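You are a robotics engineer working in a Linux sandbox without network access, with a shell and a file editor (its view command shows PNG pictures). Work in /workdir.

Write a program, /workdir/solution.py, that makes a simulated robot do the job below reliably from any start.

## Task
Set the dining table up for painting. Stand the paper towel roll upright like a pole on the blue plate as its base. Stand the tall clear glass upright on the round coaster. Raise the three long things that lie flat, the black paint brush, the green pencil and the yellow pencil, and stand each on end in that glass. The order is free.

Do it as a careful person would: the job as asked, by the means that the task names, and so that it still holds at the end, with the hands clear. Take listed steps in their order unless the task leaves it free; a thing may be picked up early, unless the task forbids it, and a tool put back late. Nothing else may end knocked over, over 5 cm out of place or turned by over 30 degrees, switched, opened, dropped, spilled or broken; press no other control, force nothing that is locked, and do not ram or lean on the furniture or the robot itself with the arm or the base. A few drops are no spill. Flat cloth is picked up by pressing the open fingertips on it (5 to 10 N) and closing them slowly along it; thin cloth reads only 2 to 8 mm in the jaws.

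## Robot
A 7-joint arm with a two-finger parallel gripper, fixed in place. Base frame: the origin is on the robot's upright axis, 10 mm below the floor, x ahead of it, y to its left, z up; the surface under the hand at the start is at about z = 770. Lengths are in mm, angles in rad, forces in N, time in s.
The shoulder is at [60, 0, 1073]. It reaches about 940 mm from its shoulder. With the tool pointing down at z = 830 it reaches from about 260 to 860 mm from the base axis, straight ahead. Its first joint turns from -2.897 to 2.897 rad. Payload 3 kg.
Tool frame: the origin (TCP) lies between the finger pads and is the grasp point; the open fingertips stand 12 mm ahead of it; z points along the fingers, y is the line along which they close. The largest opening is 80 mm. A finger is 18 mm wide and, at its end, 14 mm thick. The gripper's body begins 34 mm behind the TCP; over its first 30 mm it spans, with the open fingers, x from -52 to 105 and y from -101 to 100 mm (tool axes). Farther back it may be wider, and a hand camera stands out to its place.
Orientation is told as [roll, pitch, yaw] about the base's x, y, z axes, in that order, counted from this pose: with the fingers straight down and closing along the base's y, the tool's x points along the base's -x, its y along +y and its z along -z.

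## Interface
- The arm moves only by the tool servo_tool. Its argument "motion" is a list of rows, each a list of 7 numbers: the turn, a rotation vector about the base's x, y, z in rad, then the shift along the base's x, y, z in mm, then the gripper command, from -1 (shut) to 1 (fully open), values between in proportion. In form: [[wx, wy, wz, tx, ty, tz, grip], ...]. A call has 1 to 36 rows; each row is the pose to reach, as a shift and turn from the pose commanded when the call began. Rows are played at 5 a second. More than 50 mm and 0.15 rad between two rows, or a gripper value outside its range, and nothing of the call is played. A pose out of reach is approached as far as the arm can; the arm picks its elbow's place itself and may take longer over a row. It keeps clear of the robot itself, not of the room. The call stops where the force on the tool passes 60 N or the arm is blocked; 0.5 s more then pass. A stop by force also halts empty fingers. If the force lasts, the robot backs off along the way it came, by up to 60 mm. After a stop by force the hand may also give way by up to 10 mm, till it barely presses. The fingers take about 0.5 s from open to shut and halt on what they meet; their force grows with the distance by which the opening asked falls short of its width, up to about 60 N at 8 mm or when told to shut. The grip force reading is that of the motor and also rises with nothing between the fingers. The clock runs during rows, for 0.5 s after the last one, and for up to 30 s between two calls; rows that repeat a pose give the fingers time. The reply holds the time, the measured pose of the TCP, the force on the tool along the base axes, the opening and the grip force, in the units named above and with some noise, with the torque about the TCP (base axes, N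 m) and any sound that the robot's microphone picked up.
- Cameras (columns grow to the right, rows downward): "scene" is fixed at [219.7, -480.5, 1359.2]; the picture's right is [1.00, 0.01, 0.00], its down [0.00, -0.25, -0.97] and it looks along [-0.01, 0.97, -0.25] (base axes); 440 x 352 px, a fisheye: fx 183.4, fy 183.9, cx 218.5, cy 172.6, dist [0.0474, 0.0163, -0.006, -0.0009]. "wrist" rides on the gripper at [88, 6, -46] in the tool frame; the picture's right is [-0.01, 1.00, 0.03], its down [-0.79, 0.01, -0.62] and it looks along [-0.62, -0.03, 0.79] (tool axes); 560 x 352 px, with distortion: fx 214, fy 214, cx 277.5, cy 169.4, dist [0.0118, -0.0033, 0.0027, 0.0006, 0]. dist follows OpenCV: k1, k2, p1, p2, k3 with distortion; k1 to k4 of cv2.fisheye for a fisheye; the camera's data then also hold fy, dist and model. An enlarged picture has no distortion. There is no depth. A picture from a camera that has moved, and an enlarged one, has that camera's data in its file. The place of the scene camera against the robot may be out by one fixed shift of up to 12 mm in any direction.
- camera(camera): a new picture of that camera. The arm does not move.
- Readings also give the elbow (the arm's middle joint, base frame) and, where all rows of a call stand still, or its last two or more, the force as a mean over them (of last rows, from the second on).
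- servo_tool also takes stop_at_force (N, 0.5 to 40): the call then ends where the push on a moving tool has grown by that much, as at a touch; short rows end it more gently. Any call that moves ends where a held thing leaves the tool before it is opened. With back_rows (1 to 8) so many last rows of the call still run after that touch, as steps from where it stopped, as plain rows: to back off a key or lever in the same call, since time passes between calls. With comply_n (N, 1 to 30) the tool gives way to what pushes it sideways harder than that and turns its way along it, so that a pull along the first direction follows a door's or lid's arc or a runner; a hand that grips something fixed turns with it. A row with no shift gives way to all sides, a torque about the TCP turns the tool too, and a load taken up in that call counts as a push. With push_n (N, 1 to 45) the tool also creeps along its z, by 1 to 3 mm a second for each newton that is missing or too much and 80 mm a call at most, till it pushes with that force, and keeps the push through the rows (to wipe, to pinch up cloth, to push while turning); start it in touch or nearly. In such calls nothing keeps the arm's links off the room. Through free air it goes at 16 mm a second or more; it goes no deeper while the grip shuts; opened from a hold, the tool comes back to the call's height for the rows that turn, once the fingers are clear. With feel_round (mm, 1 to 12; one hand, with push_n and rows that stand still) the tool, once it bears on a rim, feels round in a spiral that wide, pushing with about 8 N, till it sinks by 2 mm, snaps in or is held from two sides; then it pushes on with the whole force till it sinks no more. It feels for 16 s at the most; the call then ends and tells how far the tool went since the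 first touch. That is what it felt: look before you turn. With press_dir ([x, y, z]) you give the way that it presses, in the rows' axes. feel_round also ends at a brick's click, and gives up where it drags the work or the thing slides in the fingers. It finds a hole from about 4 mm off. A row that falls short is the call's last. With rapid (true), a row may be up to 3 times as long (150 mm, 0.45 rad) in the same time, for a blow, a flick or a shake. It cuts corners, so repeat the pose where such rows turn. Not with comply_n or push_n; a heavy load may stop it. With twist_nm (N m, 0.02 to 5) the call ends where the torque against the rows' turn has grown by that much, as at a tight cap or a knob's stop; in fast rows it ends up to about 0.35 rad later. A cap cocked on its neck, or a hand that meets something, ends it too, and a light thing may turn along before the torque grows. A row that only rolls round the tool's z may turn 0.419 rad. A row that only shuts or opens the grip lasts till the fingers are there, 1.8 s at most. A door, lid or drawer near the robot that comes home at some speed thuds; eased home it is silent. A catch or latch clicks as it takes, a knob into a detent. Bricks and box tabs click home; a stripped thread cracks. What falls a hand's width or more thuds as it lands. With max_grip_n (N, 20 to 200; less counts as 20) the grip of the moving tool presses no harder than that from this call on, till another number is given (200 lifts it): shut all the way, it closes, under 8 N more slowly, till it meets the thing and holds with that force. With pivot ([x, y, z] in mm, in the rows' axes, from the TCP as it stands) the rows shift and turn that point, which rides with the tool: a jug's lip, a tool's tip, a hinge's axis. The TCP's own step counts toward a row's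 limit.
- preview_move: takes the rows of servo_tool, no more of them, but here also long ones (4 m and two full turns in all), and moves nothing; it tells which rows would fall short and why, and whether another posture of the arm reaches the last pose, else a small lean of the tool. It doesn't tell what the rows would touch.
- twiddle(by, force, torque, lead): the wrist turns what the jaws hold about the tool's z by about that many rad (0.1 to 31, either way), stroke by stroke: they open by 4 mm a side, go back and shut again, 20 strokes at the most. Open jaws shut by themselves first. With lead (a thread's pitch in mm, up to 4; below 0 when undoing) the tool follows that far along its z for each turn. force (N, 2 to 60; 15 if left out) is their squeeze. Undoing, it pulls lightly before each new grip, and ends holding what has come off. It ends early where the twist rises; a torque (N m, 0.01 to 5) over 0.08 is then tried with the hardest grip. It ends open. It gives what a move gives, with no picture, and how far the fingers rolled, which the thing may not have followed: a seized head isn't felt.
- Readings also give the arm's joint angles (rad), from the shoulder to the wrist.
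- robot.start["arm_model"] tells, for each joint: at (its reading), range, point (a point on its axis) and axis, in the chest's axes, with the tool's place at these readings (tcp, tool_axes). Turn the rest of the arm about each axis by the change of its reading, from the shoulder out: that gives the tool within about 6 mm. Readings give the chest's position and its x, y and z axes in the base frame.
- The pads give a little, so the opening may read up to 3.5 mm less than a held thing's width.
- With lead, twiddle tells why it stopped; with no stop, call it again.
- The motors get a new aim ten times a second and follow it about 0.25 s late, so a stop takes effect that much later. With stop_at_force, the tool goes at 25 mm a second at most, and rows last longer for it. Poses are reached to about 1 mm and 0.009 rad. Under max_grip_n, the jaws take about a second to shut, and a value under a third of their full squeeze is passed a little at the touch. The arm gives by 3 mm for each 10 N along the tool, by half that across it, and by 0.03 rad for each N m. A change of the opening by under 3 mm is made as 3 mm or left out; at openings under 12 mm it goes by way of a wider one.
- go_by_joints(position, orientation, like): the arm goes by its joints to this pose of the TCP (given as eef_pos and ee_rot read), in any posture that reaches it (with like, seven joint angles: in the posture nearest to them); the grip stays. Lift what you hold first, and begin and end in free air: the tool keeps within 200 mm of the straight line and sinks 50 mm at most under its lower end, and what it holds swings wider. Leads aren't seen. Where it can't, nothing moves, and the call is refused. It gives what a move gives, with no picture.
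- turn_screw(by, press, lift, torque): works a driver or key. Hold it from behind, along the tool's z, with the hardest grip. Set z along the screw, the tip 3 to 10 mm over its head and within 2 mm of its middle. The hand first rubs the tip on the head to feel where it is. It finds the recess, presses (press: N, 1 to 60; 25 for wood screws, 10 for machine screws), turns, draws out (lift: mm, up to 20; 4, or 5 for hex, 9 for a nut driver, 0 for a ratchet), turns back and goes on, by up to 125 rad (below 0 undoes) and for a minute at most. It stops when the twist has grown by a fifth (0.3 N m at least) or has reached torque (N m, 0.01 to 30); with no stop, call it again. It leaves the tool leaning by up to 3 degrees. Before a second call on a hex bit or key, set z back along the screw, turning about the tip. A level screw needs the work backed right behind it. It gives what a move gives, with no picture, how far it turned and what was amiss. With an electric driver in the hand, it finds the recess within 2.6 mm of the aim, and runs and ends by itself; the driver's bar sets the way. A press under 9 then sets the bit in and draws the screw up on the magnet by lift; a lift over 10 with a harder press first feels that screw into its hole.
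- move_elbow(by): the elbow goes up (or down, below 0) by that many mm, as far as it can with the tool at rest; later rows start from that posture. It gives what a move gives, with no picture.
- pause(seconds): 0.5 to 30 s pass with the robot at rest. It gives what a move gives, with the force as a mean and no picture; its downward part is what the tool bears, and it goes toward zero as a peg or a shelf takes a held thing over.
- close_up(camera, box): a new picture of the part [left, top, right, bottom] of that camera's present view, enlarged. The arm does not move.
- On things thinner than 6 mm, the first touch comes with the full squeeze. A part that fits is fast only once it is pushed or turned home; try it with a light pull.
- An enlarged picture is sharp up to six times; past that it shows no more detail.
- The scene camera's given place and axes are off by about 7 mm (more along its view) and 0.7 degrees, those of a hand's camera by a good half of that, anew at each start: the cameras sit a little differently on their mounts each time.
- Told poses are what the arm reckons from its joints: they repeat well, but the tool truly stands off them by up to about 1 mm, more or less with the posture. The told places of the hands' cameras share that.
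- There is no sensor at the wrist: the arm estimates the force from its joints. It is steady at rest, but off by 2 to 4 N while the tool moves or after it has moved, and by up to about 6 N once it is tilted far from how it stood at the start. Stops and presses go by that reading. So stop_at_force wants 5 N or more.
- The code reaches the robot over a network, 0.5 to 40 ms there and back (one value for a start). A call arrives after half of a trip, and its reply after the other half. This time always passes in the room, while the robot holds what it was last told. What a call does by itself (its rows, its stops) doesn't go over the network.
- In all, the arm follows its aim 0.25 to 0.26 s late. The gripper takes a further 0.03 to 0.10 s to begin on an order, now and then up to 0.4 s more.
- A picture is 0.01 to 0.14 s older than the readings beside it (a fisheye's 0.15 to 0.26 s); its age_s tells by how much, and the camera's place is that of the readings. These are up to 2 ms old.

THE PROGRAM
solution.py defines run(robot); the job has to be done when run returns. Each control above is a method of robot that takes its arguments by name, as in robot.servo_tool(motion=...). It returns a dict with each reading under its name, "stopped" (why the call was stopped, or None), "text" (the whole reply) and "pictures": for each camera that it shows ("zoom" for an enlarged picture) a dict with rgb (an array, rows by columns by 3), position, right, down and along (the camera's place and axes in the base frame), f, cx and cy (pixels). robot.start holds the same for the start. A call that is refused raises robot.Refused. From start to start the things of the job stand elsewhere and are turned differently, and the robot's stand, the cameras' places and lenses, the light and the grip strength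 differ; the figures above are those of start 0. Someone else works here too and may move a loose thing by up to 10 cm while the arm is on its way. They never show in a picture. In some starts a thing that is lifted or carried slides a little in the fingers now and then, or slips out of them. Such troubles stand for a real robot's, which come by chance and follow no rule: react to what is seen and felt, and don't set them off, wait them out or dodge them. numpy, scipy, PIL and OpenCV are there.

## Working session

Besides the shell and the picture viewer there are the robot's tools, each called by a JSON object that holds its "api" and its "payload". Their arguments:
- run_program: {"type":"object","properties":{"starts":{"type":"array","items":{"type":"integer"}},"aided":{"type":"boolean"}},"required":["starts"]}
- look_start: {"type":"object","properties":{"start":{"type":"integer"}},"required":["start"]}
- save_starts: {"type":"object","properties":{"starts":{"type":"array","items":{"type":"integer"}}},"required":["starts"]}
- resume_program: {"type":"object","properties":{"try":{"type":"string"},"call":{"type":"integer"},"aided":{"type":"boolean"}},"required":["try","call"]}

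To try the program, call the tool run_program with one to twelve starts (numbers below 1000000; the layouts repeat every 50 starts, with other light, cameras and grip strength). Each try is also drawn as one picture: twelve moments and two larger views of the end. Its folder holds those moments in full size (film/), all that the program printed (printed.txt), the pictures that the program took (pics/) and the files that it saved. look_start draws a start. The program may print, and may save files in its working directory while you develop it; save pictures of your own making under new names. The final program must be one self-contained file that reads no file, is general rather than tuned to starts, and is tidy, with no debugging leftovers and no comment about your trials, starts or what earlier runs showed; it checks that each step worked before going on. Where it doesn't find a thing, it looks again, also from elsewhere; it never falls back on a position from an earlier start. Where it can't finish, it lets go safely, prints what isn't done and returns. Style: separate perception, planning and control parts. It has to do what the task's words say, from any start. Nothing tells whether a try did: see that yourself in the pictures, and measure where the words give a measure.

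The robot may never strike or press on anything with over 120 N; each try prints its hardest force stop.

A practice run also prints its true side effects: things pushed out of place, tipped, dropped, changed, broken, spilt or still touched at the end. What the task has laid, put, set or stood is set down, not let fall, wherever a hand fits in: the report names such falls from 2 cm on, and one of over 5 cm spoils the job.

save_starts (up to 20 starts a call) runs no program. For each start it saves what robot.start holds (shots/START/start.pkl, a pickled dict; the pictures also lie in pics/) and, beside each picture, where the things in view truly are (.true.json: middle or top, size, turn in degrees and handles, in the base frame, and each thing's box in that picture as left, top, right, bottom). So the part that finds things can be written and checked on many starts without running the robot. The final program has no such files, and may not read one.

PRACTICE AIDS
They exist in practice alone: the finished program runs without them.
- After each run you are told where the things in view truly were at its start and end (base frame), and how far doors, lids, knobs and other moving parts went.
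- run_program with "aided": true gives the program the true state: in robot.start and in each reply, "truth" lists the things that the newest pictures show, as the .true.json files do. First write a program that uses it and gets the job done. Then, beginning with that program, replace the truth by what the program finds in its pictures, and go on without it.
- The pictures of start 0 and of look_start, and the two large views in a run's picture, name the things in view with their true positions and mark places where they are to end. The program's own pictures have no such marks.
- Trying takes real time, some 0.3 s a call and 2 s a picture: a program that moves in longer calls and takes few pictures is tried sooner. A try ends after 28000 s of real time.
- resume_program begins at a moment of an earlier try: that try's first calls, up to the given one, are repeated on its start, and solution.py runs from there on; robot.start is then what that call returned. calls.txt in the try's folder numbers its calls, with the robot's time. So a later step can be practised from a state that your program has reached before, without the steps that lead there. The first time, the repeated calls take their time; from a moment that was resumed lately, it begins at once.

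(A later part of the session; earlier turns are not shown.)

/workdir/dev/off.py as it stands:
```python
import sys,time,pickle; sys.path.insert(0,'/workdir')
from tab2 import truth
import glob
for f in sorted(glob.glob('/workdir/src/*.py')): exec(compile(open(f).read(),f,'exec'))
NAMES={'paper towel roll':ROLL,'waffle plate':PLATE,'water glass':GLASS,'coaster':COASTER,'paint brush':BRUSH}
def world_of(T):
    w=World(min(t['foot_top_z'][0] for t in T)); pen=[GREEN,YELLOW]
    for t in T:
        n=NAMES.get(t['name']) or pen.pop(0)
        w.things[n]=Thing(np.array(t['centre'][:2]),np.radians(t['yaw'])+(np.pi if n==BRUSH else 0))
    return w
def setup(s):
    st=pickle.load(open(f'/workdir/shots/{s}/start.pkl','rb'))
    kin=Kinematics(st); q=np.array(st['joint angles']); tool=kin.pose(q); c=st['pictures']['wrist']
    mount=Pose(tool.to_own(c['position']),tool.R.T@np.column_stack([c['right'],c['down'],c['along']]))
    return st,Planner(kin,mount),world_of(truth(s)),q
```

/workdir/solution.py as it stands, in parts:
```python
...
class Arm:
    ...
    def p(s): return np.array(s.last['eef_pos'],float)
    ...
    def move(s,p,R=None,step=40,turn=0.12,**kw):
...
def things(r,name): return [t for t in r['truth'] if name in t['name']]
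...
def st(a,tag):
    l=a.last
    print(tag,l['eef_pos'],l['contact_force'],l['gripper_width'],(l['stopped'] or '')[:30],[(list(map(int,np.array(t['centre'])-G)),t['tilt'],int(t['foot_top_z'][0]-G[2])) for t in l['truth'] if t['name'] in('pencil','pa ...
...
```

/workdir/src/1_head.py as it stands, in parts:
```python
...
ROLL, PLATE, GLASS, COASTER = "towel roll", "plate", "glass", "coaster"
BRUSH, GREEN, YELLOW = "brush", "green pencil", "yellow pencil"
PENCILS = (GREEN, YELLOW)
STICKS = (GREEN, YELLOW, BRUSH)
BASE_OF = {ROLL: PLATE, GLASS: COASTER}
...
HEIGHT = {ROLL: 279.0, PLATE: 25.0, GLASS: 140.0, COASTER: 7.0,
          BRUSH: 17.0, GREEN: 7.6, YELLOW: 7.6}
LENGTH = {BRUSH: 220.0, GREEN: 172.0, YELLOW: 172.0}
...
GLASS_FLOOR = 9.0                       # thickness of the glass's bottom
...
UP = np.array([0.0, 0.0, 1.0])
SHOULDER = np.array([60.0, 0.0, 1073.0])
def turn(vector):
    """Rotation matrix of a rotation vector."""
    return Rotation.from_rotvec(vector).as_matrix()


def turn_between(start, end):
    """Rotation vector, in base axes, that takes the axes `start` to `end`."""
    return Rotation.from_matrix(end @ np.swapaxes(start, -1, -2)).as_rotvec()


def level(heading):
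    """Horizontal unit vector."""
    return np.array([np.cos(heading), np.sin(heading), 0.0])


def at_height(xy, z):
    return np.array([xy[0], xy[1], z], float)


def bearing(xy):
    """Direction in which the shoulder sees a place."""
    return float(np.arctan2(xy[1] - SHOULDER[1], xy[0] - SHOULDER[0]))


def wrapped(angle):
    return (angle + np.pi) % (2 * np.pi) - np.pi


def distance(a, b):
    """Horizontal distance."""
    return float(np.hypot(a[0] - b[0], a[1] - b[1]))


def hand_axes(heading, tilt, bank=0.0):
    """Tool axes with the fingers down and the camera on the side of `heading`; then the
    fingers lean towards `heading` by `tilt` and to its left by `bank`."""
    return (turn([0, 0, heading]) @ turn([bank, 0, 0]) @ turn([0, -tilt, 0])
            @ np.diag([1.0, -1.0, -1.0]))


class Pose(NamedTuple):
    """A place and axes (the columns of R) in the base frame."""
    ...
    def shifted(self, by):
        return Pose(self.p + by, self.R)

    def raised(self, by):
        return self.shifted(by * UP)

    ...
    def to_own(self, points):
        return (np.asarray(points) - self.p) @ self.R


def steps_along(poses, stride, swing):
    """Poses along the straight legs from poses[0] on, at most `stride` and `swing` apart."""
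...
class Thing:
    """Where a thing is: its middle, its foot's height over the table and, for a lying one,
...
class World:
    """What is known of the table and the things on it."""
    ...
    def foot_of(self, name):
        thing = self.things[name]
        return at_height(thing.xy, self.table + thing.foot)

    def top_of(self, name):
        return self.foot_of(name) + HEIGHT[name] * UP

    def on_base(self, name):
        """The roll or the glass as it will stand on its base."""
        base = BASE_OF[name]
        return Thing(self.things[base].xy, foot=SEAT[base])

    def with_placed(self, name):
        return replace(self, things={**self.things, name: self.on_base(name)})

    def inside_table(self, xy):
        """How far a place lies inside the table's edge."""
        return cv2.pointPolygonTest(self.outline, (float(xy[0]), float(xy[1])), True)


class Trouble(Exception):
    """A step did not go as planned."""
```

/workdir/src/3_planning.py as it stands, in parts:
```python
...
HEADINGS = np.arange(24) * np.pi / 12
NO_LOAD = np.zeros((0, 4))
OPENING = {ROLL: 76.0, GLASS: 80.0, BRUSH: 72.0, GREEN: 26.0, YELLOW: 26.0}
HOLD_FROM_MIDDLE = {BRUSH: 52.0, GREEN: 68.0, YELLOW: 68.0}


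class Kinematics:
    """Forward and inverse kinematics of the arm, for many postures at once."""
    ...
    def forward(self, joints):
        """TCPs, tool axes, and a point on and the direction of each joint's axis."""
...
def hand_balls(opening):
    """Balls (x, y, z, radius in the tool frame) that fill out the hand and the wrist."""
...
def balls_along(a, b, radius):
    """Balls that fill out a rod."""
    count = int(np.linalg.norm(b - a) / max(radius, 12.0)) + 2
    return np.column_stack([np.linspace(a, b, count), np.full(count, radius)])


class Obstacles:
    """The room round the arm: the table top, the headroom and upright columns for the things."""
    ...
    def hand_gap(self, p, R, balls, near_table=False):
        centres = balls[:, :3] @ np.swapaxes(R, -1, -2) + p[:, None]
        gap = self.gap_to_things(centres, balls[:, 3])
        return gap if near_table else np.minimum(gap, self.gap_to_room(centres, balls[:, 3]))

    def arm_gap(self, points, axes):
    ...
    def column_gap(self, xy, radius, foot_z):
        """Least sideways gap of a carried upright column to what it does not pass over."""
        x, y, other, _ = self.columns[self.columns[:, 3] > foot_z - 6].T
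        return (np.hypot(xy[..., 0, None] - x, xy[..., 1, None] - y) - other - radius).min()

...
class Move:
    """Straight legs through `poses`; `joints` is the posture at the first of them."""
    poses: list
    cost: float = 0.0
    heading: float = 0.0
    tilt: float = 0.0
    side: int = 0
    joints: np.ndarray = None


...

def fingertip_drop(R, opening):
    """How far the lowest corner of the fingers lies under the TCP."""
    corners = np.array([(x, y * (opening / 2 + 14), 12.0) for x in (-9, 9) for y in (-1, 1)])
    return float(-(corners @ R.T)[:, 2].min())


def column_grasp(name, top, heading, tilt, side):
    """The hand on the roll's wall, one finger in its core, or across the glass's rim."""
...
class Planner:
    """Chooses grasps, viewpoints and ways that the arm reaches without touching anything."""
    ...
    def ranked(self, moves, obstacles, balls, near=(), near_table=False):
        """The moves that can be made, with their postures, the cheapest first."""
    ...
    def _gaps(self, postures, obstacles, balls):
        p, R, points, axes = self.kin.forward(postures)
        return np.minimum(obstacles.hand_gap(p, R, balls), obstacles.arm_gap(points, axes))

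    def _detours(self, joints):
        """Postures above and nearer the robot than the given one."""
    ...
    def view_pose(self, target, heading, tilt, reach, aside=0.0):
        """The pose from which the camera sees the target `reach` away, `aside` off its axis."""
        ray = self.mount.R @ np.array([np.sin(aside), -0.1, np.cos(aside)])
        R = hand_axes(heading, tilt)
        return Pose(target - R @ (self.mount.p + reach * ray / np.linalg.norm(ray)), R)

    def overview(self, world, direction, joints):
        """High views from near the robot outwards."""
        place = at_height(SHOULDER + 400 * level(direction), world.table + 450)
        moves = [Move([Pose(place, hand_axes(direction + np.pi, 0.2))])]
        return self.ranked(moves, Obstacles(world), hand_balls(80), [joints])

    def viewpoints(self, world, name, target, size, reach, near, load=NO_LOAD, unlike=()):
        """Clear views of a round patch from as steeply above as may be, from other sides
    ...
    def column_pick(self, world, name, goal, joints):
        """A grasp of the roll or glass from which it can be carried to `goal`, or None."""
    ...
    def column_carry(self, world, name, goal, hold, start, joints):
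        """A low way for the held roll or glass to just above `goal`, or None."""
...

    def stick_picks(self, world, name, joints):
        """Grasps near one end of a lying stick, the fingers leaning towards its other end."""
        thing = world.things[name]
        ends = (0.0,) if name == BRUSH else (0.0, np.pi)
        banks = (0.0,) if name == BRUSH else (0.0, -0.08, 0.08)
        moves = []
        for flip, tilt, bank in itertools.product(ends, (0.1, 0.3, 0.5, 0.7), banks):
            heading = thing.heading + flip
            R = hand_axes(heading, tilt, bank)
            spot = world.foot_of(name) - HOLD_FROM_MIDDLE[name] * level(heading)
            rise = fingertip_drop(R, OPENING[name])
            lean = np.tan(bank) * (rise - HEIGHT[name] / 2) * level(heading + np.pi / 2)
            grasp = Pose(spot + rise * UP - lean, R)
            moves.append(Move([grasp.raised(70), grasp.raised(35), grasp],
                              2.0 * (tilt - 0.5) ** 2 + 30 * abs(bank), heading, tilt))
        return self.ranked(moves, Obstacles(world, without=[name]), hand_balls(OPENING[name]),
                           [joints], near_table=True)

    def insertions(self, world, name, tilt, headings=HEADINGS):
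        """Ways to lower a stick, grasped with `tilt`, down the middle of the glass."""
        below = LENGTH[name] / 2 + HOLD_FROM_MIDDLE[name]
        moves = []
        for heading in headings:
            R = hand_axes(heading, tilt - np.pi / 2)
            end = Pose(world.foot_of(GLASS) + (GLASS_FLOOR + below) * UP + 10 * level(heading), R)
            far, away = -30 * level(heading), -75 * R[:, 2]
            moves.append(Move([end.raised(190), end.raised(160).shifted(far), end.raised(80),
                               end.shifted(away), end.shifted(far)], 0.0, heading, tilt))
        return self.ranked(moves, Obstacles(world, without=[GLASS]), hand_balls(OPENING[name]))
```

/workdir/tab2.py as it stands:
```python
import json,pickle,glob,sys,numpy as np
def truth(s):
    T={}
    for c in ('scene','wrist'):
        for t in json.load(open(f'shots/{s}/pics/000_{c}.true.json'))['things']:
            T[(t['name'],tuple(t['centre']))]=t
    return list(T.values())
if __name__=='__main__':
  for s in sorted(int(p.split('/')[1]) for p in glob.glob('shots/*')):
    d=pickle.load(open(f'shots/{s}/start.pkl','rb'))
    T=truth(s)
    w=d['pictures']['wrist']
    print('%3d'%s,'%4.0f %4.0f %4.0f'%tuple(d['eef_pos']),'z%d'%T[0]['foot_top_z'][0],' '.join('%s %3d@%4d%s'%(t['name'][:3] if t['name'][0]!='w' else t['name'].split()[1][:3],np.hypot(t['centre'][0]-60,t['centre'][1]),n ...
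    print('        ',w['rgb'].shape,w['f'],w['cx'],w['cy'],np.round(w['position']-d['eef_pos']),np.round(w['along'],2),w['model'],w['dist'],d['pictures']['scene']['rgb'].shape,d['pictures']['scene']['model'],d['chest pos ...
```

View /workdir/v/a.png

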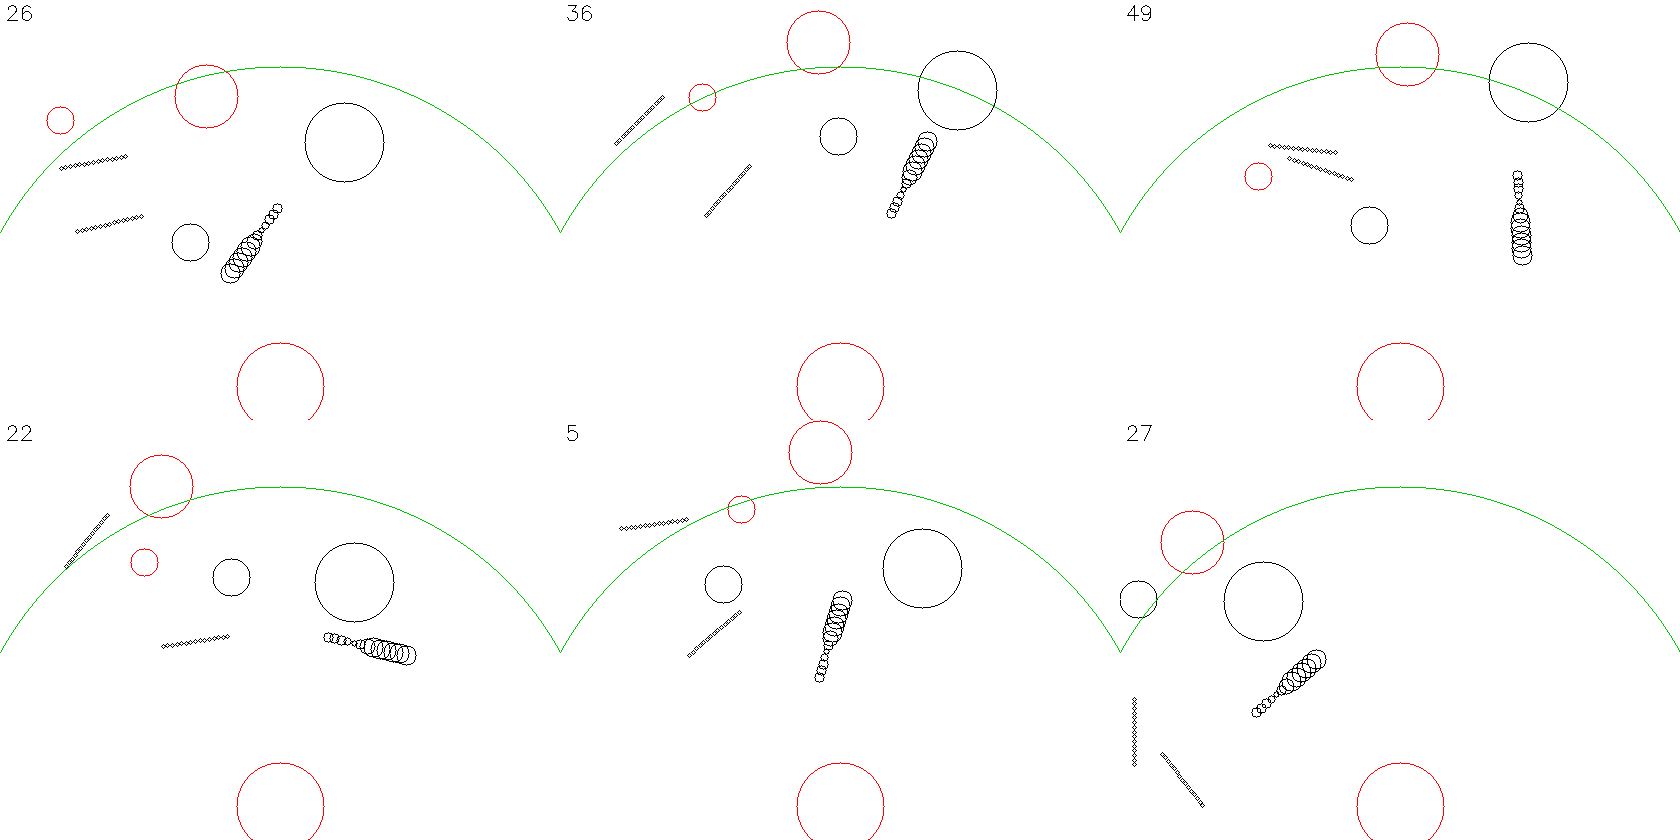

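```bash
cd /workdir; python3 - <<'E'
s=open('src/3_planning.py').read()
i=s.index("    def stick_picks"); j=s.index("    def insertions")
s=s[:i]+'''    def _stick_grasps(self, world, name, thing, holds, near=()):
        """Ways down onto a stick lying as `thing`, for holds (flip, tilt, way back from its
        middle); the fingers lean along the stick."""
        moves = []
        for flip, tilt, back in holds:
            heading = thing.heading + flip
            grasp = stick_grasp(world.table, thing.xy, heading, tilt, back)
            moves.append(Move([grasp.raised(STICK_HOVER), grasp.raised(35), grasp],
                              2.0 * (tilt - 0.4) ** 2, heading, tilt, back=back))
        return self.ranked(moves, Obstacles(world, without=[name]), hand_balls(OPENING[name]),
                           near, near_table=True)

    def stick_pick(self, world, name, joints):
        """A grasp near the end that will be the top and that suits the glass, or None."""
        flips = (0.0,) if name == BRUSH else (0.0, np.pi)
        holds = itertools.product(flips, STICK_TILTS, [HOLD_FROM_MIDDLE[name]])
        picks = self._stick_grasps(world, name, world.things[name], holds, [joints])
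        options = []
        for pick in picks[:4]:
            insertions = self.insertions(world, name, pick.tilt)
            if insertions:
                options.append(replace(pick, cost=pick.cost + insertions[0].cost))
        return min(options, key=lambda move: move.cost, default=None)

    def free_spots(self, world, name, radius):
        """Bare places of the table within easy reach, those nearest to the thing first."""
        obstacles, old = Obstacles(world, without=[name]), world.things[name].xy
        spots = [(SHOULDER + r * level(bearing(old) + angle))[:2]
                 for r in range(430, 720, 70) for angle in np.arange(-1.2, 1.21, 0.12)]
        spots = [xy for xy in spots if world.inside_table(xy) > radius
                 and obstacles.column_gap(xy, radius, world.table) > 10]
        return sorted(spots, key=lambda xy: distance(xy, old))

    def stick_shift(self, world, final, name, joints):
        """A grasp anywhere along a hemmed-in stick, a way to lay it down and where it then
        lies, such that it can be picked up in the world `final`; or None."""
        backs = (-80.0, -50.0, 50.0, 80.0) if name == BRUSH else (-60.0, -30.0, 0.0, 30.0, 60.0)
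        thing = world.things[name]
        grasps = self._stick_grasps(world, name, thing,
                                    itertools.product((0.0, np.pi), STICK_TILTS, backs), [joints])
        if not grasps:
            return None
        grasp = min(grasps, key=lambda move: move.cost + abs(move.back) / 100)
        hold = (grasp.heading - thing.heading, grasp.tilt, grasp.back)
        for xy in self.free_spots(world, name, LENGTH[name] / 2 + 10)[:25]:
            laid = Thing(xy, bearing(xy))
            pick = self.stick_pick(replace(final, things={**final.things, name: laid}),
                                   name, joints)
            downs = pick and self._stick_grasps(world, name, laid, [hold], [grasp.joints])
            if downs and pick.cost < 4 and downs[0].cost < 3:
                return grasp, downs[0], laid
        return None

    def rake(self, world, name, joints):
        """A way to draw a stick that lies crosswise out of reach nearer, or None."""
        thing = world.things[name]
        heading = min((thing.heading + np.pi / 2, thing.heading - np.pi / 2),
                      key=lambda angle: abs(wrapped(angle - bearing(thing.xy))))
        beyond = 45.0 if name == BRUSH else 24.0
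        moves = []
        for tilt, pull in itertools.product((0.2, 0.35, 0.5, 0.65), (70.0, 110.0)):
            down = stick_grasp(world.table, thing.xy, heading, tilt, -beyond)
            drawn = down.shifted(-pull * level(heading))
            moves.append(Move([down.raised(STICK_HOVER), down, drawn],
                              4.0 * tilt - pull / 100, heading, tilt))
        moves = self.ranked(moves, Obstacles(world, without=[name]), hand_balls(80), [joints],
                            near_table=True)
        return moves[0] if moves else None

'''+s[j:]
s=s.replace('''def fingertip_drop(R, opening):
    """How far the lowest corner of the fingers lies under the TCP."""
    corners = np.array([(x, y * (opening / 2 + 14), 12.0) for x in (-9, 9) for y in (-1, 1)])
    return float(-(corners @ R.T)[:, 2].min())
''','''def stick_grasp(table, middle, heading, tilt, back):
    """The hand astride a lying stick, `back` from its middle, the fingertips on the table."""
    rise = 12.0 * np.cos(tilt) + 9.0 * np.sin(tilt)
    return Pose(at_height(middle, table + rise) - back * level(heading), hand_axes(heading, tilt))
''')
s=s.replace("    side: int = 0\n","    side: int = 0\n    back: float = 0.0\n")
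s=s.replace("YELLOW: 68.0}\n","YELLOW: 68.0}\nSTICK_TILTS = (0.1, 0.3, 0.5, 0.7)\nSTICK_HOVER = 60.0\n")
open('src/3_planning.py','w').write(s)
E
cat > src/4_control.py <<'E'
# ======================================================================================
# Control
# ======================================================================================

TOOL_AT_ZERO = np.diag([-1.0, 1.0, -1.0])


def floats(values):
    return [float(value) for value in values]


def tool_pose(reading):
    R = Rotation.from_euler("xyz", reading["ee_rot"]).as_matrix() @ TOOL_AT_ZERO
    return Pose(np.array(reading["eef_pos"], float), R)


class Arm:
    """Moves the hand and the fingers and keeps the last readings."""

    def __init__(self, robot):
        self.robot = robot
        self.kin = Kinematics(robot.start)
        self.reading = robot.start
        self.aim = self.pose            # the commanded pose, from which rows count
        self.opening = self.width       # the commanded opening

    @property
    def pose(self):
        return tool_pose(self.reading)

    @property
    def joints(self):
        return np.array(self.reading["joint angles"], float)

    @property
    def width(self):
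        return float(self.reading["gripper_width"])

    def _play(self, poses, **options):
        """Plays one row for each pose; True if none of them was cut short."""
        grip = float(np.clip(self.opening / 40 - 1, -1, 1))
        for first in range(0, len(poses), 36):
            part = poses[first:first + 36]
            rows = [floats([*turn_between(self.aim.R, pose.R), *(pose.p - self.aim.p), grip])
                    for pose in part]
            try:
                self.reading = self.robot.servo_tool(motion=rows, **options)
            except self.robot.Refused as refusal:
                raise Trouble(f"a move was refused: {refusal}") from refusal
            if not self._arrived(part[-1]):
                return False
        return True

    def _arrived(self, goal):
        pose = self.pose
        arrived = (not self.reading["stopped"] and np.linalg.norm(pose.p - goal.p) < 5
                   and np.linalg.norm(turn_between(pose.R, goal.R)) < 0.04)
        kept_axes = np.linalg.norm(turn_between(pose.R, goal.R)) < 0.015
        self.aim = goal if arrived else Pose(pose.p, goal.R if kept_axes else pose.R)
        return arrived

    def follow(self, *poses, speed=150.0, **options):
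        """Straight legs through the poses, at `speed` mm/s; True if the last was reached."""
        return self._play(steps_along([self.aim, *poses], speed / 5, 0.1), **options)

    def feel(self, *poses, speed=20.0, force=6.0):
        """Goes slowly through the poses; True if it met something on the way."""
        return not self.follow(*poses, speed=speed, stop_at_force=force)

    def touch_down(self, goal, spare):
        """Goes to `goal` and up to `spare` below it till it bears on something.  Returns how
        high over `goal` it did, or None.  An early stop has to come twice to count."""
        stopped_at = None
        for _ in range(4):
            if not self.feel(goal.raised(-spare), speed=15.0, force=5.0):
                return None
            height = self.pose.p[2] - goal.p[2]
            if height < 2.5 or (stopped_at is not None and stopped_at - height < 2.0):
                break
            stopped_at = height
            self.follow(self.aim.raised(3))
        return float(height)

    def open_to(self, opening):
        if opening != self.opening:
            self.opening = opening
            self._play([self.aim] * 2)

    def grip(self, force):
        self.opening = 0.0
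        self._play([self.aim] * 3, max_grip_n=force)

    def swing_to(self, joints):
        """One move in joint space; True if it arrived."""
        goal = self.kin.pose(joints)
        angles = Rotation.from_matrix(goal.R @ TOOL_AT_ZERO).as_euler("xyz")
        try:
            self.reading = self.robot.go_by_joints(
                position=floats(goal.p), orientation=floats(angles), like=floats(joints))
        except self.robot.Refused:
            return self.follow(*map(self.kin.pose, np.linspace(self.joints, joints, 12)[1:]))
        return self._arrived(goal)


E
cat > dev/rec.py <<'E'

# ---- development recorder ----
import pickle as _pickle, sys as _sys, time as _time
class _Rec:
    def __init__(s,robot):
        s._r=robot; s.start=robot.start; s.Refused=robot.Refused; s.log=[]; s._add('start',{},robot.start)
    def _add(s,name,kw,r):
        f=_sys._getframe(2); st=[]
        while f:
            if f.f_code.co_filename.endswith('solution.py'): st.append((f.f_code.co_name,f.f_locals.get('name') if isinstance(f.f_locals.get('name'),str) else None))
            f=f.f_back
        r={k:v for k,v in r.items() if k!='text'}
        r['pictures']={c:{a:b for a,b in p.items() if a!='rgb'} for c,p in r.get('pictures',{}).items()}
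        s.log.append(dict(call=name,kw=kw,r=r,stack=st[::-1]))
    def __getattr__(s,name):
        def f(**kw):
            try: r=getattr(s._r,name)(**kw)
            except s.Refused as e:
                print('REFUSED',name,e); raise
            s._add(name,kw,r); return r
        return f
_run=run
def run(robot):
    rec=_Rec(robot); t=_time.time()
    try: _run(rec)
    finally:
        _pickle.dump(rec.log,open('log.pkl','wb')); print('real %.0f s, cpu %.0f s'%(_time.time()-t,_time.process_time()))
E
cat > dev/aided.py <<'E'
NAMES={'paper towel roll':ROLL,'waffle plate':PLATE,'water glass':GLASS,'coaster':COASTER,'paint brush':BRUSH}
_out=open('dbg.txt','w')
def dbg(*a): print(*a,file=_out,flush=True)
class Job:
    def __init__(s,robot):
        s.robot=robot; s.arm=Arm(robot); c=robot.start['pictures']['wrist']; tool=s.arm.pose; s.cam=c
        s.mount=Pose(tool.to_own(c['position']),tool.R.T@np.column_stack([c['right'],c['down'],c['along']]))
        s.plan=Planner(s.arm.kin,s.mount); s.world=World(762.); s.T={}; s.load=NO_LOAD; s.note(robot.start); s.heading=None
    def note(s,r):
        pens=[t for t in r['truth'] if t['name']=='pencil']
        for t in r['truth']:
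            if t['name'] in NAMES: s.T[NAMES[t['name']]]=t
        if len(pens)==2: s.T[GREEN],s.T[YELLOW]=pens
        elif pens and GREEN in s.T:
            n=min(PENCILS,key=lambda n:np.linalg.norm(np.array(s.T[n]['centre'])-pens[0]['centre']))
            if np.linalg.norm(np.array(s.T[n]['centre'])-pens[0]['centre'])<110: s.T[n]=pens[0]
    def take(s,name):
        t=s.T[name]; old=s.world.things.get(name)
        s.world.things[name]=new=Thing(np.array(t['centre'][:2]),np.radians(t['yaw'])+(np.pi if name==BRUSH else 0),max(0,t['centre'][2]-HEIGHT[name]/2-s.world.table))
        return distance(old.xy,new.xy) if old else 0
    def shot(s,pts=None):
        r=s.robot.camera(camera='wrist'); s.note(r)
        if pts is not None:
            c=r['pictures']['wrist']; d=np.array(pts)-c['position']; z=d@c['along']
            u=c['cx']+c['f']*(d@c['right'])/z; v=c['cy']+c['f']*(d@c['down'])/z
            b=[int(max(0,u.min())),int(max(0,v.min())),int(min(560,u.max())),int(min(352,v.max()))]
            if b[2]>b[0]+10 and b[3]>b[1]+10: s.note(s.robot.close_up(camera='wrist',box=b))
    def tiles(s):
        for x,y in itertools.product((0,270),(0,170)): s.note(s.robot.close_up(camera='wrist',box=[x,y,x+290,y+182]))
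    def travel(s,moves):
        for m in moves[:5]:
            way=s.plan.way(s.arm.joints,m.joints,Obstacles(s.world),np.vstack([hand_balls(s.arm.width),s.load]))
            if way is not None:
                for q in way:
                    if not s.arm.swing_to(q): raise Trouble('swing stopped %s'%s.arm.reading['stopped'])
                return m
        raise Trouble('no way')
    def locate(s,name,near=()):
        size={ROLL:85,PLATE:115,GLASS:60,COASTER:70}.get(name,125); c=s.world.top_of(name)
        reach={ROLL:200,GLASS:220}.get(name,330)
        s.travel(s.plan.viewpoints(s.world,name,c,size*.8,reach,[s.arm.joints,*near],s.load))
        s.shot([c+size*level(a) for a in HEADINGS]); return s.take(name)
    def survey(s):
        ds=np.radians([-70,-35,0,35,70])
        if bearing(s.arm.pose.p)>0: ds=ds[::-1]
        for d in ds:
            s.travel(s.plan.overview(s.world,d,s.arm.joints)); s.tiles()
        s.world.table=min(t['foot_top_z'][0] for t in s.T.values())
        s.note(s.robot.camera(camera='scene'))
        for n in s.T: s.take(n)
        s.world.outline=cv2.convexHull(np.array([t.xy+60*level(a)[:2] for t in s.world.things.values() for a in HEADINGS],np.float32))
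        b=bearing(np.mean([t.xy for t in s.world.things.values()],0)); c=at_height(SHOULDER+520*level(b),s.world.table)
        for h,t in ((b-np.pi/2,0.15),(b,0.7)):
            s.travel(s.plan.ranked([Move([s.plan.view_pose(c,h,t,500)])],Obstacles(s.world),hand_balls(80),[s.arm.joints])); s.tiles()
            s.shot()
        for n in s.T: s.take(n)
    def column(s,name):
        arm,w=s.arm,s.world; base=BASE_OF[name]
        s.locate(base); s.locate(name)
        pick=s.plan.column_pick(w,name,w.on_base(name),arm.joints)
        if not pick: raise Trouble('no pick')
        arm.open_to(OPENING[name]); s.travel([pick]); s.shot()
        if s.take(name)>3: raise Trouble('moved at hover')
        g=pick.poses[-1]; arm.follow(g.raised(40))
        if arm.feel(g): dbg('met',arm.pose.p-g.p)
        arm.grip(35); dbg(name,'width',arm.width,pick.tilt)
        carry=s.plan.column_carry(w,name,w.on_base(name),pick,arm.aim,arm.joints)
        s.shot()
        if not (arm.follow(carry.poses[1],speed=50) and arm.follow(*carry.poses[2:],speed=100)): raise Trouble('carry stopped %s'%arm.reading['stopped'])
        s.shot(); s.note(s.robot.camera(camera='scene'))
        if s.take(base)>3:
            dbg('base moved'); carry=s.plan.column_carry(w,name,w.on_base(name),pick,arm.aim,arm.joints); arm.follow(*carry.poses[1:],speed=100); s.shot()
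        end=column_grasp(name,w.with_placed(name).top_of(name),carry.heading,pick.tilt,pick.side)
        dbg('touch',arm.touch_down(end,8)); arm.open_to(OPENING[name]); arm.follow(arm.aim.raised(60),speed=60)
        s.shot(); s.take(name); s.locate(name); dbg(name,'off',distance(w.things[name].xy,w.things[base].xy),s.T[name]['tilt'])
    def grab(s,name,pick):
        arm=s.arm
        arm.open_to(OPENING[name]); s.travel([pick]); s.shot()
        if s.take(name)>3: raise Trouble('moved at hover')
        g=pick.poses[-1]; arm.follow(g.raised(22)); dbg(name,'touch',arm.touch_down(g,8),pick.tilt); arm.follow(arm.aim.raised(0.4))
        arm.grip(50); dbg('width',arm.width); s.shot()
        c=s.world.foot_of(name)+HEIGHT[name]/2*UP; d=level(pick.heading)*LENGTH[name]/2
        ends=arm.pose.to_own([c+d,c-d]); s.load=balls_along(*ends,26 if name==BRUSH else 5); del s.world.things[name]
        if not arm.follow(g.raised(STICK_HOVER),speed=80) or arm.width<3: raise Trouble('lift stopped %s'%arm.reading['stopped'])
        return ends
    def free(s,name,final):
        arm=s.arm
        s.locate(name); sh=s.plan.stick_shift(s.world,final,name,arm.joints)
        if sh:
            dbg('shift',name); s.grab(name,sh[0]); s.travel([sh[1]]); arm.follow(sh[1].poses[-1].raised(20)); arm.touch_down(sh[1].poses[-1],8); arm.open_to(OPENING[name]); s.load=NO_LOAD
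            s.world.things[name]=sh[2]
        else:
            m=s.plan.rake(s.world,name,arm.joints); dbg('rake',name,m.tilt); arm.open_to(80); s.travel([m]); arm.follow(m.poses[1].raised(20)); arm.touch_down(m.poses[1],8); arm.follow(arm.aim.raised(1.5))
            dbg(arm.feel(arm.aim.shifted(m.poses[2].p-m.poses[1].p),force=12,speed=25),arm.reading['contact_force'])
            s.shot(); dbg(s.take(name))
        arm.follow(arm.aim.raised(STICK_HOVER))
    def stick(s,name):
        arm,w=s.arm,s.world
        if not s.plan.stick_pick(w,name,arm.joints): s.free(name,w)
        s.locate(name,[s.plan.stick_pick(w,name,arm.joints).joints])
        pick=s.plan.stick_pick(w,name,arm.joints); ends=s.grab(name,pick)
        ins=s.heading is not None and s.plan.insertions(w,name,pick.tilt,[s.heading]) or s.plan.insertions(w,name,pick.tilt)
        s.locate(GLASS,[ins[0].joints])
        m=s.travel(s.plan.insertions(w,name,pick.tilt,[ins[0].heading])); 
        if s.heading is None: s.heading=m.heading
        s.shot()
        for y in (0,160): s.note(s.robot.close_up(camera='wrist',box=[130,y,430,y+190]))
        k={GREEN:-1,YELLOW:1,BRUSH:0}[name]; h=level(s.heading)
        low=k*16*h+GLASS_FLOOR*UP; rim=k*27*h+140*UP; ax=(rim-low)/np.linalg.norm(rim-low)
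        R=turn(np.cross(UP,ax))@m.poses[0].R
        end=Pose(w.foot_of(GLASS)+low-R@ends[0],R)
        arm.follow(end.raised(165),end.raised(140),speed=80)
        met=arm.feel(end.raised(10),speed=25); t=arm.touch_down(end,8); dbg(name,'met',met,'touch',t,arm.reading['stopped'])
        arm.follow(arm.aim.raised(0.5)); s.shot()
        arm.open_to(66 if name==BRUSH else 22); s.load=NO_LOAD; w.standing[name]=np.array([low,low+ax*LENGTH[name]])
        arm.follow(arm.aim.shifted(-75*R[:,2]),speed=60); s.shot()
        arm.open_to(80); s.locate(GLASS)
        for n in w.standing: t=s.T[n]; dbg('   ',n,np.round(turn([0,0,-s.heading])@(t['centre']-w.foot_of(GLASS))),t['tilt'])
def run(robot):
    j=Job(robot); j.survey()
    final=j.world.with_placed(ROLL).with_placed(GLASS)
    for n in STICKS:
        if not j.plan.stick_pick(final,n,j.arm.joints) and distance(j.world.things[n].xy,SHOULDER)<750: j.free(n,final)
    for n in (ROLL,GLASS,*STICKS):
        for k in range(3):
            try:
                (j.stick if n in STICKS else j.column)(n); break
            except Trouble as e:
                print(n,'TROUBLE',e); dbg(n,'TROUBLE',e); j.shot(); j.arm.open_to(80); j.load=NO_LOAD; j.arm.follow(j.arm.aim.raised(60)); j.shot(); j.note(robot.camera(camera='scene')); j.take(n); dbg(j.T[n])
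E
cat src/1_head.py src/3_planning.py src/4_control.py dev/aided.py dev/rec.py > solution.py
```

```text
(no output)
```

{"api": "run_program", "payload": {"starts": [36,26], "aided": true}}

```text
start 36: the program ran to its end; ended at 233 s after 238 calls; force stops 0; side effects: none; picture: runs/011_start36/film.png
truly, at the start (base frame, mm): paper towel roll middle [918.0, 54.0, 891.0], turned -106.0 degrees; waffle plate middle [798.0, -293.0, 764.0], turned -10.0 degrees; water glass middle [781.0, 344.0, 822.0], turned 124.0 degrees; coaster middle [684.0, 4.0, 755.0], turned 59.0 degrees; paint brush middle [581.0, -174.0, 760.0], turned -27.0 degrees; pencil middle [724.0, 501.0, 756.0], turned 135.0 degrees; pencil middle [548.0, 280.0, 756.0], turned 139.0 degrees
truly, at the end (base frame, mm): paper towel roll middle [798.0, -297.0, 904.0], turned -102.0 degrees; waffle plate middle [798.0, -298.0, 764.0], turned -11.0 degrees; water glass middle [684.0, 4.0, 829.0], turned 79.0 degrees; coaster middle [684.0, 4.0, 755.0], turned 59.0 degrees; paint brush middle [684.0, 4.0, 878.0], turned 76.0 degrees; pencil middle [689.0, 28.0, 853.0], turned 78.0 degrees; pencil middle [680.0, -21.0, 853.0], turned -96.0 degrees
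green pencil TROUBLE lift stopped stopped in row 4: the held thing left the tool; the commanded pose is now the measured one
green pencil TROUBLE swing stopped the held thing left the tool; the commanded pose is now the measured one
real 365 s, cpu 9 s

start 26: the program ran to its end; ended at 233 s after 221 calls; force stops 0; side effects: none; picture: runs/011_start26/film.png
truly, at the start (base frame, mm): paper towel roll middle [785.0, 184.0, 908.0], turned -66.0 degrees; waffle plate middle [668.0, -161.0, 781.0], turned 6.0 degrees; water glass middle [724.0, 550.0, 839.0], turned 8.0 degrees; coaster middle [418.0, 223.0, 772.0], turned 55.0 degrees; paint brush middle [422.0, 65.0, 777.0], turned 144.0 degrees; pencil middle [619.0, 466.0, 772.0], turned -80.0 degrees; pencil middle [465.0, 426.0, 772.0], turned 104.0 degrees
truly, at the end (base frame, mm): paper towel roll middle [668.0, -161.0, 922.0], turned -65.0 degrees; waffle plate middle [668.0, -161.0, 781.0], turned 6.0 degrees; water glass middle [419.0, 222.0, 845.0], turned -66.0 degrees; coaster middle [418.0, 223.0, 772.0], turned 55.0 degrees; paint brush middle [421.0, -62.0, 777.0], turned 157.0 degrees
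brush TROUBLE no way
brush TROUBLE no way
brush TROUBLE no way
real 418 s, cpu 11 s
```

```bash
cd /workdir; for d in $(ls -d runs/* | tail -2); do echo $d; cut -c1-110 $d/dbg.txt; done
```

```text
runs/011_start26
rake brush 0.2
False [0.2, -0.6, 2.2]
119.00420160649792
towel roll width 55.1 0.15
touch 0.6857142857143117
towel roll off 0.0 1
glass width 69.4 0.45
touch 1.2000000000000455
glass off 1.4142135623730951 0
green pencil touch 1.1541794098776563 0.5
width 6.0
green pencil met False touch -0.36321727260701664 stopped in row 6: the force on the tool changed by as much a
    green pencil [-24.   1.  95.] 84
yellow pencil touch 0.9541794098776109 0.5
width 6.0
yellow pencil met False touch 0.4770564919992921 stopped in row 5: the force on the tool changed by as much as
    green pencil [-24.   1.  95.] 84
    yellow pencil [24. -1. 95.] 94
brush touch 0.9762802705406557 0.3
width 50.2
brush TROUBLE no way
{'name': 'paint brush', 'centre': [421.0, -60.0, 777.0], 'size': [220.0, 51.0, 17.0], 'yaw': 156.0, 'tilt': 0,
brush touch 0.876280270540633 0.3
width 50.2
brush TROUBLE no way
{'name': 'paint brush', 'centre': [421.0, -62.0, 777.0], 'size': [220.0, 51.0, 17.0], 'yaw': 156.0, 'tilt': 0,
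brush touch 1.0762802705406784 0.3
width 50.2
brush TROUBLE no way
{'name': 'paint brush', 'centre': [421.0, -62.0, 777.0], 'size': [220.0, 51.0, 17.0], 'yaw': 157.0, 'tilt': 0,
runs/011_start36
towel roll width 55.4 0.42
touch -0.10000000000013642
towel roll off 4.0 1
glass width 70.2 0.3
touch 0.22857142857139934
glass off 0.0 0
rake green pencil 0.5
False [1.6, 0.0, -1.0]
94.04786015641186
green pencil touch -0.04582059012238915 0.5
width 6.2
green pencil TROUBLE lift stopped stopped in row 4: the held thing left the tool; the commanded pose is now th
{'name': 'pencil', 'centre': [658.0, 434.0, 755.0], 'size': [172.0, 8.0, 8.0], 'yaw': 135.0, 'tilt': 144, 'foo
green pencil touch 0.15417940987765633 0.5
width 5.9
green pencil TROUBLE swing stopped the held thing left the tool; the commanded pose is now the measured one
{'name': 'pencil', 'centre': [647.0, 439.0, 755.0], 'size': [172.0, 8.0, 8.0], 'yaw': 136.0, 'tilt': 162, 'foo
green pencil touch 0.15417940987765633 0.5
width 6.2
green pencil met False touch 0.31228505026967923 stopped in row 5: the force on the tool changed by as much as
    green pencil [-24.  -1.  94.] 96
yellow pencil touch 0.05417940987763359 0.5
width 6.2
yellow pencil met False touch 0.3269692106035791 stopped in row 6: the force on the tool changed by as much as
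    green pencil [-24.  -1.  94.] 96
    yellow pencil [25.  3. 95.] 96
brush touch 0.06144926684225993 0.1
width 50.3
brush met False touch 5.34798266217058 stopped in row 3: the force on the tool changed by as much as was asked
    green pencil [-24.  -1.  94.] 96
    yellow pencil [25.  3. 94.] 96
    brush [  0.   0. 119.] 90
```

```bash
cd /workdir; cat > dev/lg.py <<'E'
exec(open('/workdir/dev/off.py').read())
import os
def load(d):
    L=pickle.load(open(d+'/log.pkl','rb')); fs=sorted(glob.glob(d+'/pics/*.png'))
    k=0
    for i,e in enumerate(L):
        e['i']=i
        for c in sorted(e['r']['pictures']):
            if k<len(fs):
                assert c in fs[k],(c,fs[k]); e['r']['pictures'][c]['file']=fs[k]
            k+=1
    return L
def where(e): return '/'.join(a+(':'+b[:3] if b else '') for a,b in e['stack'] if a not in('run','_play','__init__'))
E
cat > dev/inhand.py <<'E'
exec(open('/workdir/dev/lg.py').read())
for d in sys.argv[1:]:
    L=load(d); print(d); last={}; ref=None
    for e in L:
        r=e['r']
        if 'eef_pos' in r: P=tool_pose(r); w=r['gripper_width']; ff=r['finger_force']
        if r['stopped'] and 'as much as' not in r['stopped']: print('  ',e['i'],where(e),r['stopped'][:60],'z',round(P.p[2]),'w',w,{k:v for k,v in r.items() if 'ound' in k or 'hear' in k})
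        if ff<5: ref=None
        for t in r.get('truth',[]):
            c=np.array(t['centre']); rel=P.to_own(c); n=t['name']
            held=ff>5 and n=={0:'pencil',1:'paint brush',2:'paper towel roll',3:'water glass'}[int(np.searchsorted([20,52.5,63],w))] and np.linalg.norm(rel)<170 and (ref is None and np.linalg.norm(rel)<(170 if 'roll' in n else 90) or ref is not None and np.linalg.norm(rel-ref)<60)
            if held:
                if ref is not None and np.linalg.norm(rel-ref)>2.5: print('  ',e['i'],where(e),'SLID',n,np.round(ref),'->',np.round(rel),'w',w); ref=rel
                if ref is None: ref=rel
            elif n!='pencil' and n in last and np.linalg.norm(c-last[n])>8: print('  ',e['i'],where(e),'MOVED',n,c-last[n],'tilt',t['tilt'],'hand at',round(np.linalg.norm(rel)),'t',r.get('clock'))
            last[n]=c
E
python3 dev/inhand.py runs/011_start36 runs/011_start26; ls runs/011_start36/pics | wc -l
```

```text
runs/011_start36
   108 stick:gre/grab:gre/follow stopped in row 4: the held thing left the tool; the commande z 826 w 0.0 {}
   108 stick:gre/grab:gre/follow SLID pencil [54. -0. 43.] -> [26.  1. 95.] w 0.0
   126 stick:gre/locate:gla/travel/swing_to the held thing left the tool; the commanded pose is now the  z 827 w 0.0 {}
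   224 stick:bru/feel/follow SLID paint brush [51.  0. 10.] -> [57. -0. 10.] w 50.3
runs/011_start26
   42 free:bru/travel/swing_to MOVED paint brush [ 36. -63.   0.] tilt 0 hand at 119 t 24.8
   46 free:bru/feel/follow MOVED paint brush [-35. -56.   0.] tilt 0 hand at 77 t 34.1
   179 open_to MOVED paint brush [ -3.  -5. -59.] tilt 0 hand at 83 t 184.1
   180 follow stopped in row 1: the arm was blocked (arm near the robot's  z 842 w 80.0 {}
   198 open_to MOVED paint brush [  0.  -2. -59.] tilt 0 hand at 84 t 206.0
   218 open_to MOVED paint brush [  0.   0. -59.] tilt 0 hand at 83 t 229.6
222
```

View /workdir/runs/011_start36/film.png

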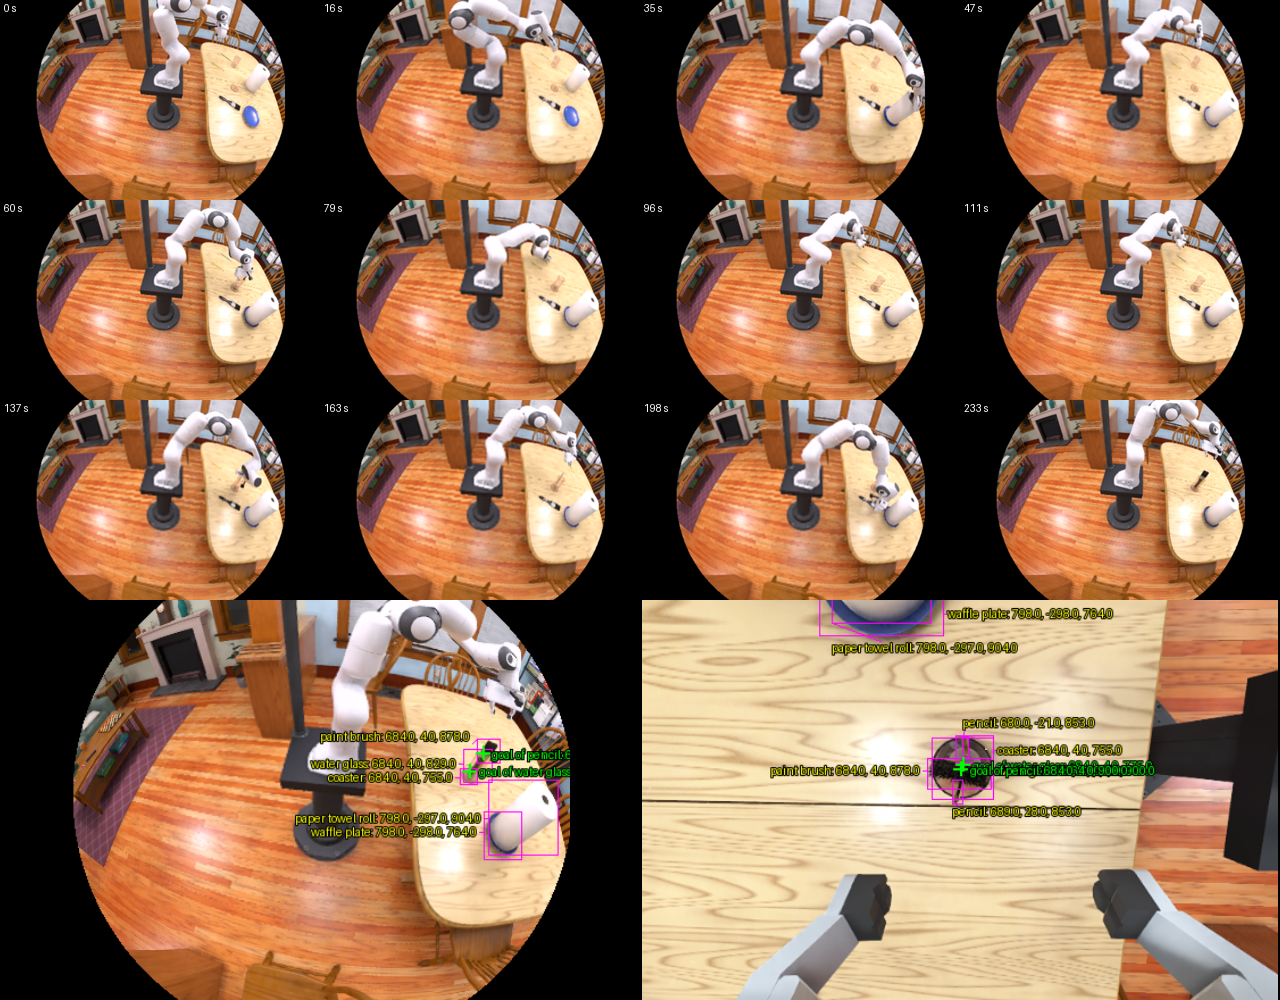

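```bash
cd /workdir; cat > dev/d1.py <<'E'
exec(open('/workdir/dev/lg.py').read())
L=load('runs/011_start26')
for e in L[168:183]:
    r=e['r']
    if 'eef_pos' in r: print(e['i'],where(e),r['eef_pos'],r['joint angles'],r['stopped'])
st,P,w,q=setup(26); w=w.with_placed(ROLL).with_placed(GLASS)
for n in STICKS: del w.things[n]
q=np.array(L[178]['r']['joint angles']);o=Obstacles(w)
p,R,pt,ax=P.kin.forward(q); print(o.hand_gap(p,R,hand_balls(50)),o.arm_gap(pt,ax))
print(P._gaps(np.array(P._detours(q)),o,hand_balls(50)))
print(set(k for e in L for k in e['r']))
E
python3 dev/d1.py
```

```text
168 stick:bru/grab:bru/open_to [468.4, 12.0, 1016.4] [0.353, -0.058, -0.098, 2.292, -0.487, 1.457, -0.593] None
169 stick:bru/grab:bru/travel/swing_to [348.9, 8.6, 1077.1] [0.38, -0.49, -0.031, 2.552, -0.443, 1.648, -0.593] None
170 stick:bru/grab:bru/travel/swing_to [375.6, -34.3, 842.3] [-0.295, -0.019, -0.077, 2.859, -1.871, 0.007, -1.243] None
172 stick:bru/grab:bru/follow [375.2, -33.7, 804.0] [-0.318, 0.161, 0.037, 2.721, -2.37, 0.056, -0.654] None
173 stick:bru/grab:bru/touch_down/feel/follow [374.6, -33.3, 783.1] [-0.365, 0.239, 0.108, 2.69, -2.471, 0.108, -0.538] stopped in row 9: the force on the tool changed by as much as was asked; the commanded pose now lies on the row's line, as far along as the tool got
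174 stick:bru/grab:bru/follow [374.7, -33.2, 783.2] [-0.365, 0.239, 0.11, 2.69, -2.475, 0.108, -0.534] None
175 stick:bru/grab:bru/grip [374.8, -33.3, 783.2] [-0.365, 0.239, 0.11, 2.69, -2.473, 0.108, -0.536] None
177 stick:bru/grab:bru/follow [375.9, -34.0, 842.1] [-0.241, -0.019, -0.129, 2.861, -1.861, 0.01, -1.251] None
179 open_to [375.8, -34.0, 842.0] [-0.243, -0.017, -0.129, 2.861, -1.862, 0.01, -1.25] None
180 follow [375.7, -34.3, 842.3] [-1.332, -0.028, 0.965, 2.852, -1.881, -0.012, -1.216] stopped in row 1: the arm was blocked (arm near the robot's body); the commanded pose is now the measured oneTraceback (most recent call last):
  File "/workdir/dev/d1.py", line 8, in <module>
    q=np.array(L[178]['r']['joint angles']);o=Obstacles(w)
               ~~~~~~~~~~~^^^^^^^^^^^^^^^^
KeyError: 'joint angles'
```

```bash
cd /workdir; sed -i 's/L\[178\]/L[177]/; s/L\[168:183\]/L[0:0]/' dev/d1.py; cat >> dev/d1.py <<'E'
tool=P.kin.pose(q); c=np.array([421,-57,777+59.]); d=level(np.radians(156+180))*110
ld=balls_along(*tool.to_own([c+d,c-d]),26)
vs=P.viewpoints(w,GLASS,w.top_of(GLASS),48,220,[q],ld); print(len(vs))
E
python3 dev/d1.py
```

```text
[61.27548543] [72.52748434]
[ 90.19919882 126.8573961  129.64076597  33.77566178  35.36096071
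  35.36096071]
{'stopped in row 1', 'contact_force', 'stopped in row 6', 'mean force', '1.87 times; it has an f, cx and cy of its own', 'elbow', 'eef_pos', 'arm_model', '2.34 times; it has an f, cx and cy of its own', '1.99 times; it has an f, cx and cy of its own', 'ft_torque', 'stopped', 'pictures', 'ee_rot', 'chest axes', '3.01 times; it has an f, cx and cy of its own', "joints allow a turn about the tool's z of", '1.67 times; it has an f, cx and cy of its own', 'stopped in row 8', '1.46 times; it has an f, cx and cy of its own', 'chest position', '1.86 times; it has an f, cx and cy of its own', 'stopped in row 5', 'finger_force', '1.80 times; it has an f, cx and cy of its own', 'gripper_width', '2.32 times; it has an f, cx and cy of its own', 'joint angles', 'stopped in row 9', '1.68 times; it has an f, cx and cy of its own', 'clock', 'taken', 'stops so far', '1.66 times; it has an f, cx and cy of its own', '1.79 times; it has an f, cx and cy of its own', '2.00 times; it has an f, cx and cy of its own', 'truth', '1.48 times; it has an f, cx and cy of its own'}
168
```

```bash
cd /workdir; sed -i '/^print(set/d' dev/d1.py; cat >> dev/d1.py <<'E'
B=np.vstack([hand_balls(50),ld])
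for v in vs[:5]:
    print(np.round(v.joints,2),P._gaps(np.linspace(q,v.joints,12),o,B).round(),P.way(q,v.joints,o,B))
print([(e['i'],e['r']['taken']) for e in L if 'taken' in e['r']][:3])
E
python3 dev/d1.py
```

```text
[61.27548543] [72.52748434]
[ 90.19919882 126.8573961  129.64076597  33.77566178  35.36096071
  35.36096071]
168
[ 0.87  0.19  0.01  1.95 -0.11  1.69 -0.14] [ 42.   5. -23. -35. -31. -10.  31.  53.  50.  31.  47.  96.] None
[0.71 0.35 0.   1.73 0.12 1.75 0.16] [ 42.   1. -18. -17. -13.   4.  41.  74.  57.  47.  49. 100.] None
[0.73 0.09 0.   2.03 0.09 1.46 0.18] [ 42.   9.  -9. -10.   1.  24.  63.  56.  59.  43.  56.  83.] None
[ 0.63  0.17  0.01  1.96 -0.37  1.31 -0.78] [ 42.   3. -34. -60. -73. -68. -48. -17.  25.  75.  90.  93.] None
[ 0.5   0.18  0.    1.93 -0.23  1.43 -0.47] [ 42.   3. -26. -38. -40. -40. -33. -12.  25.  78.  92.  94.] None
[(26, ''), (32, ''), (38, '')]
```

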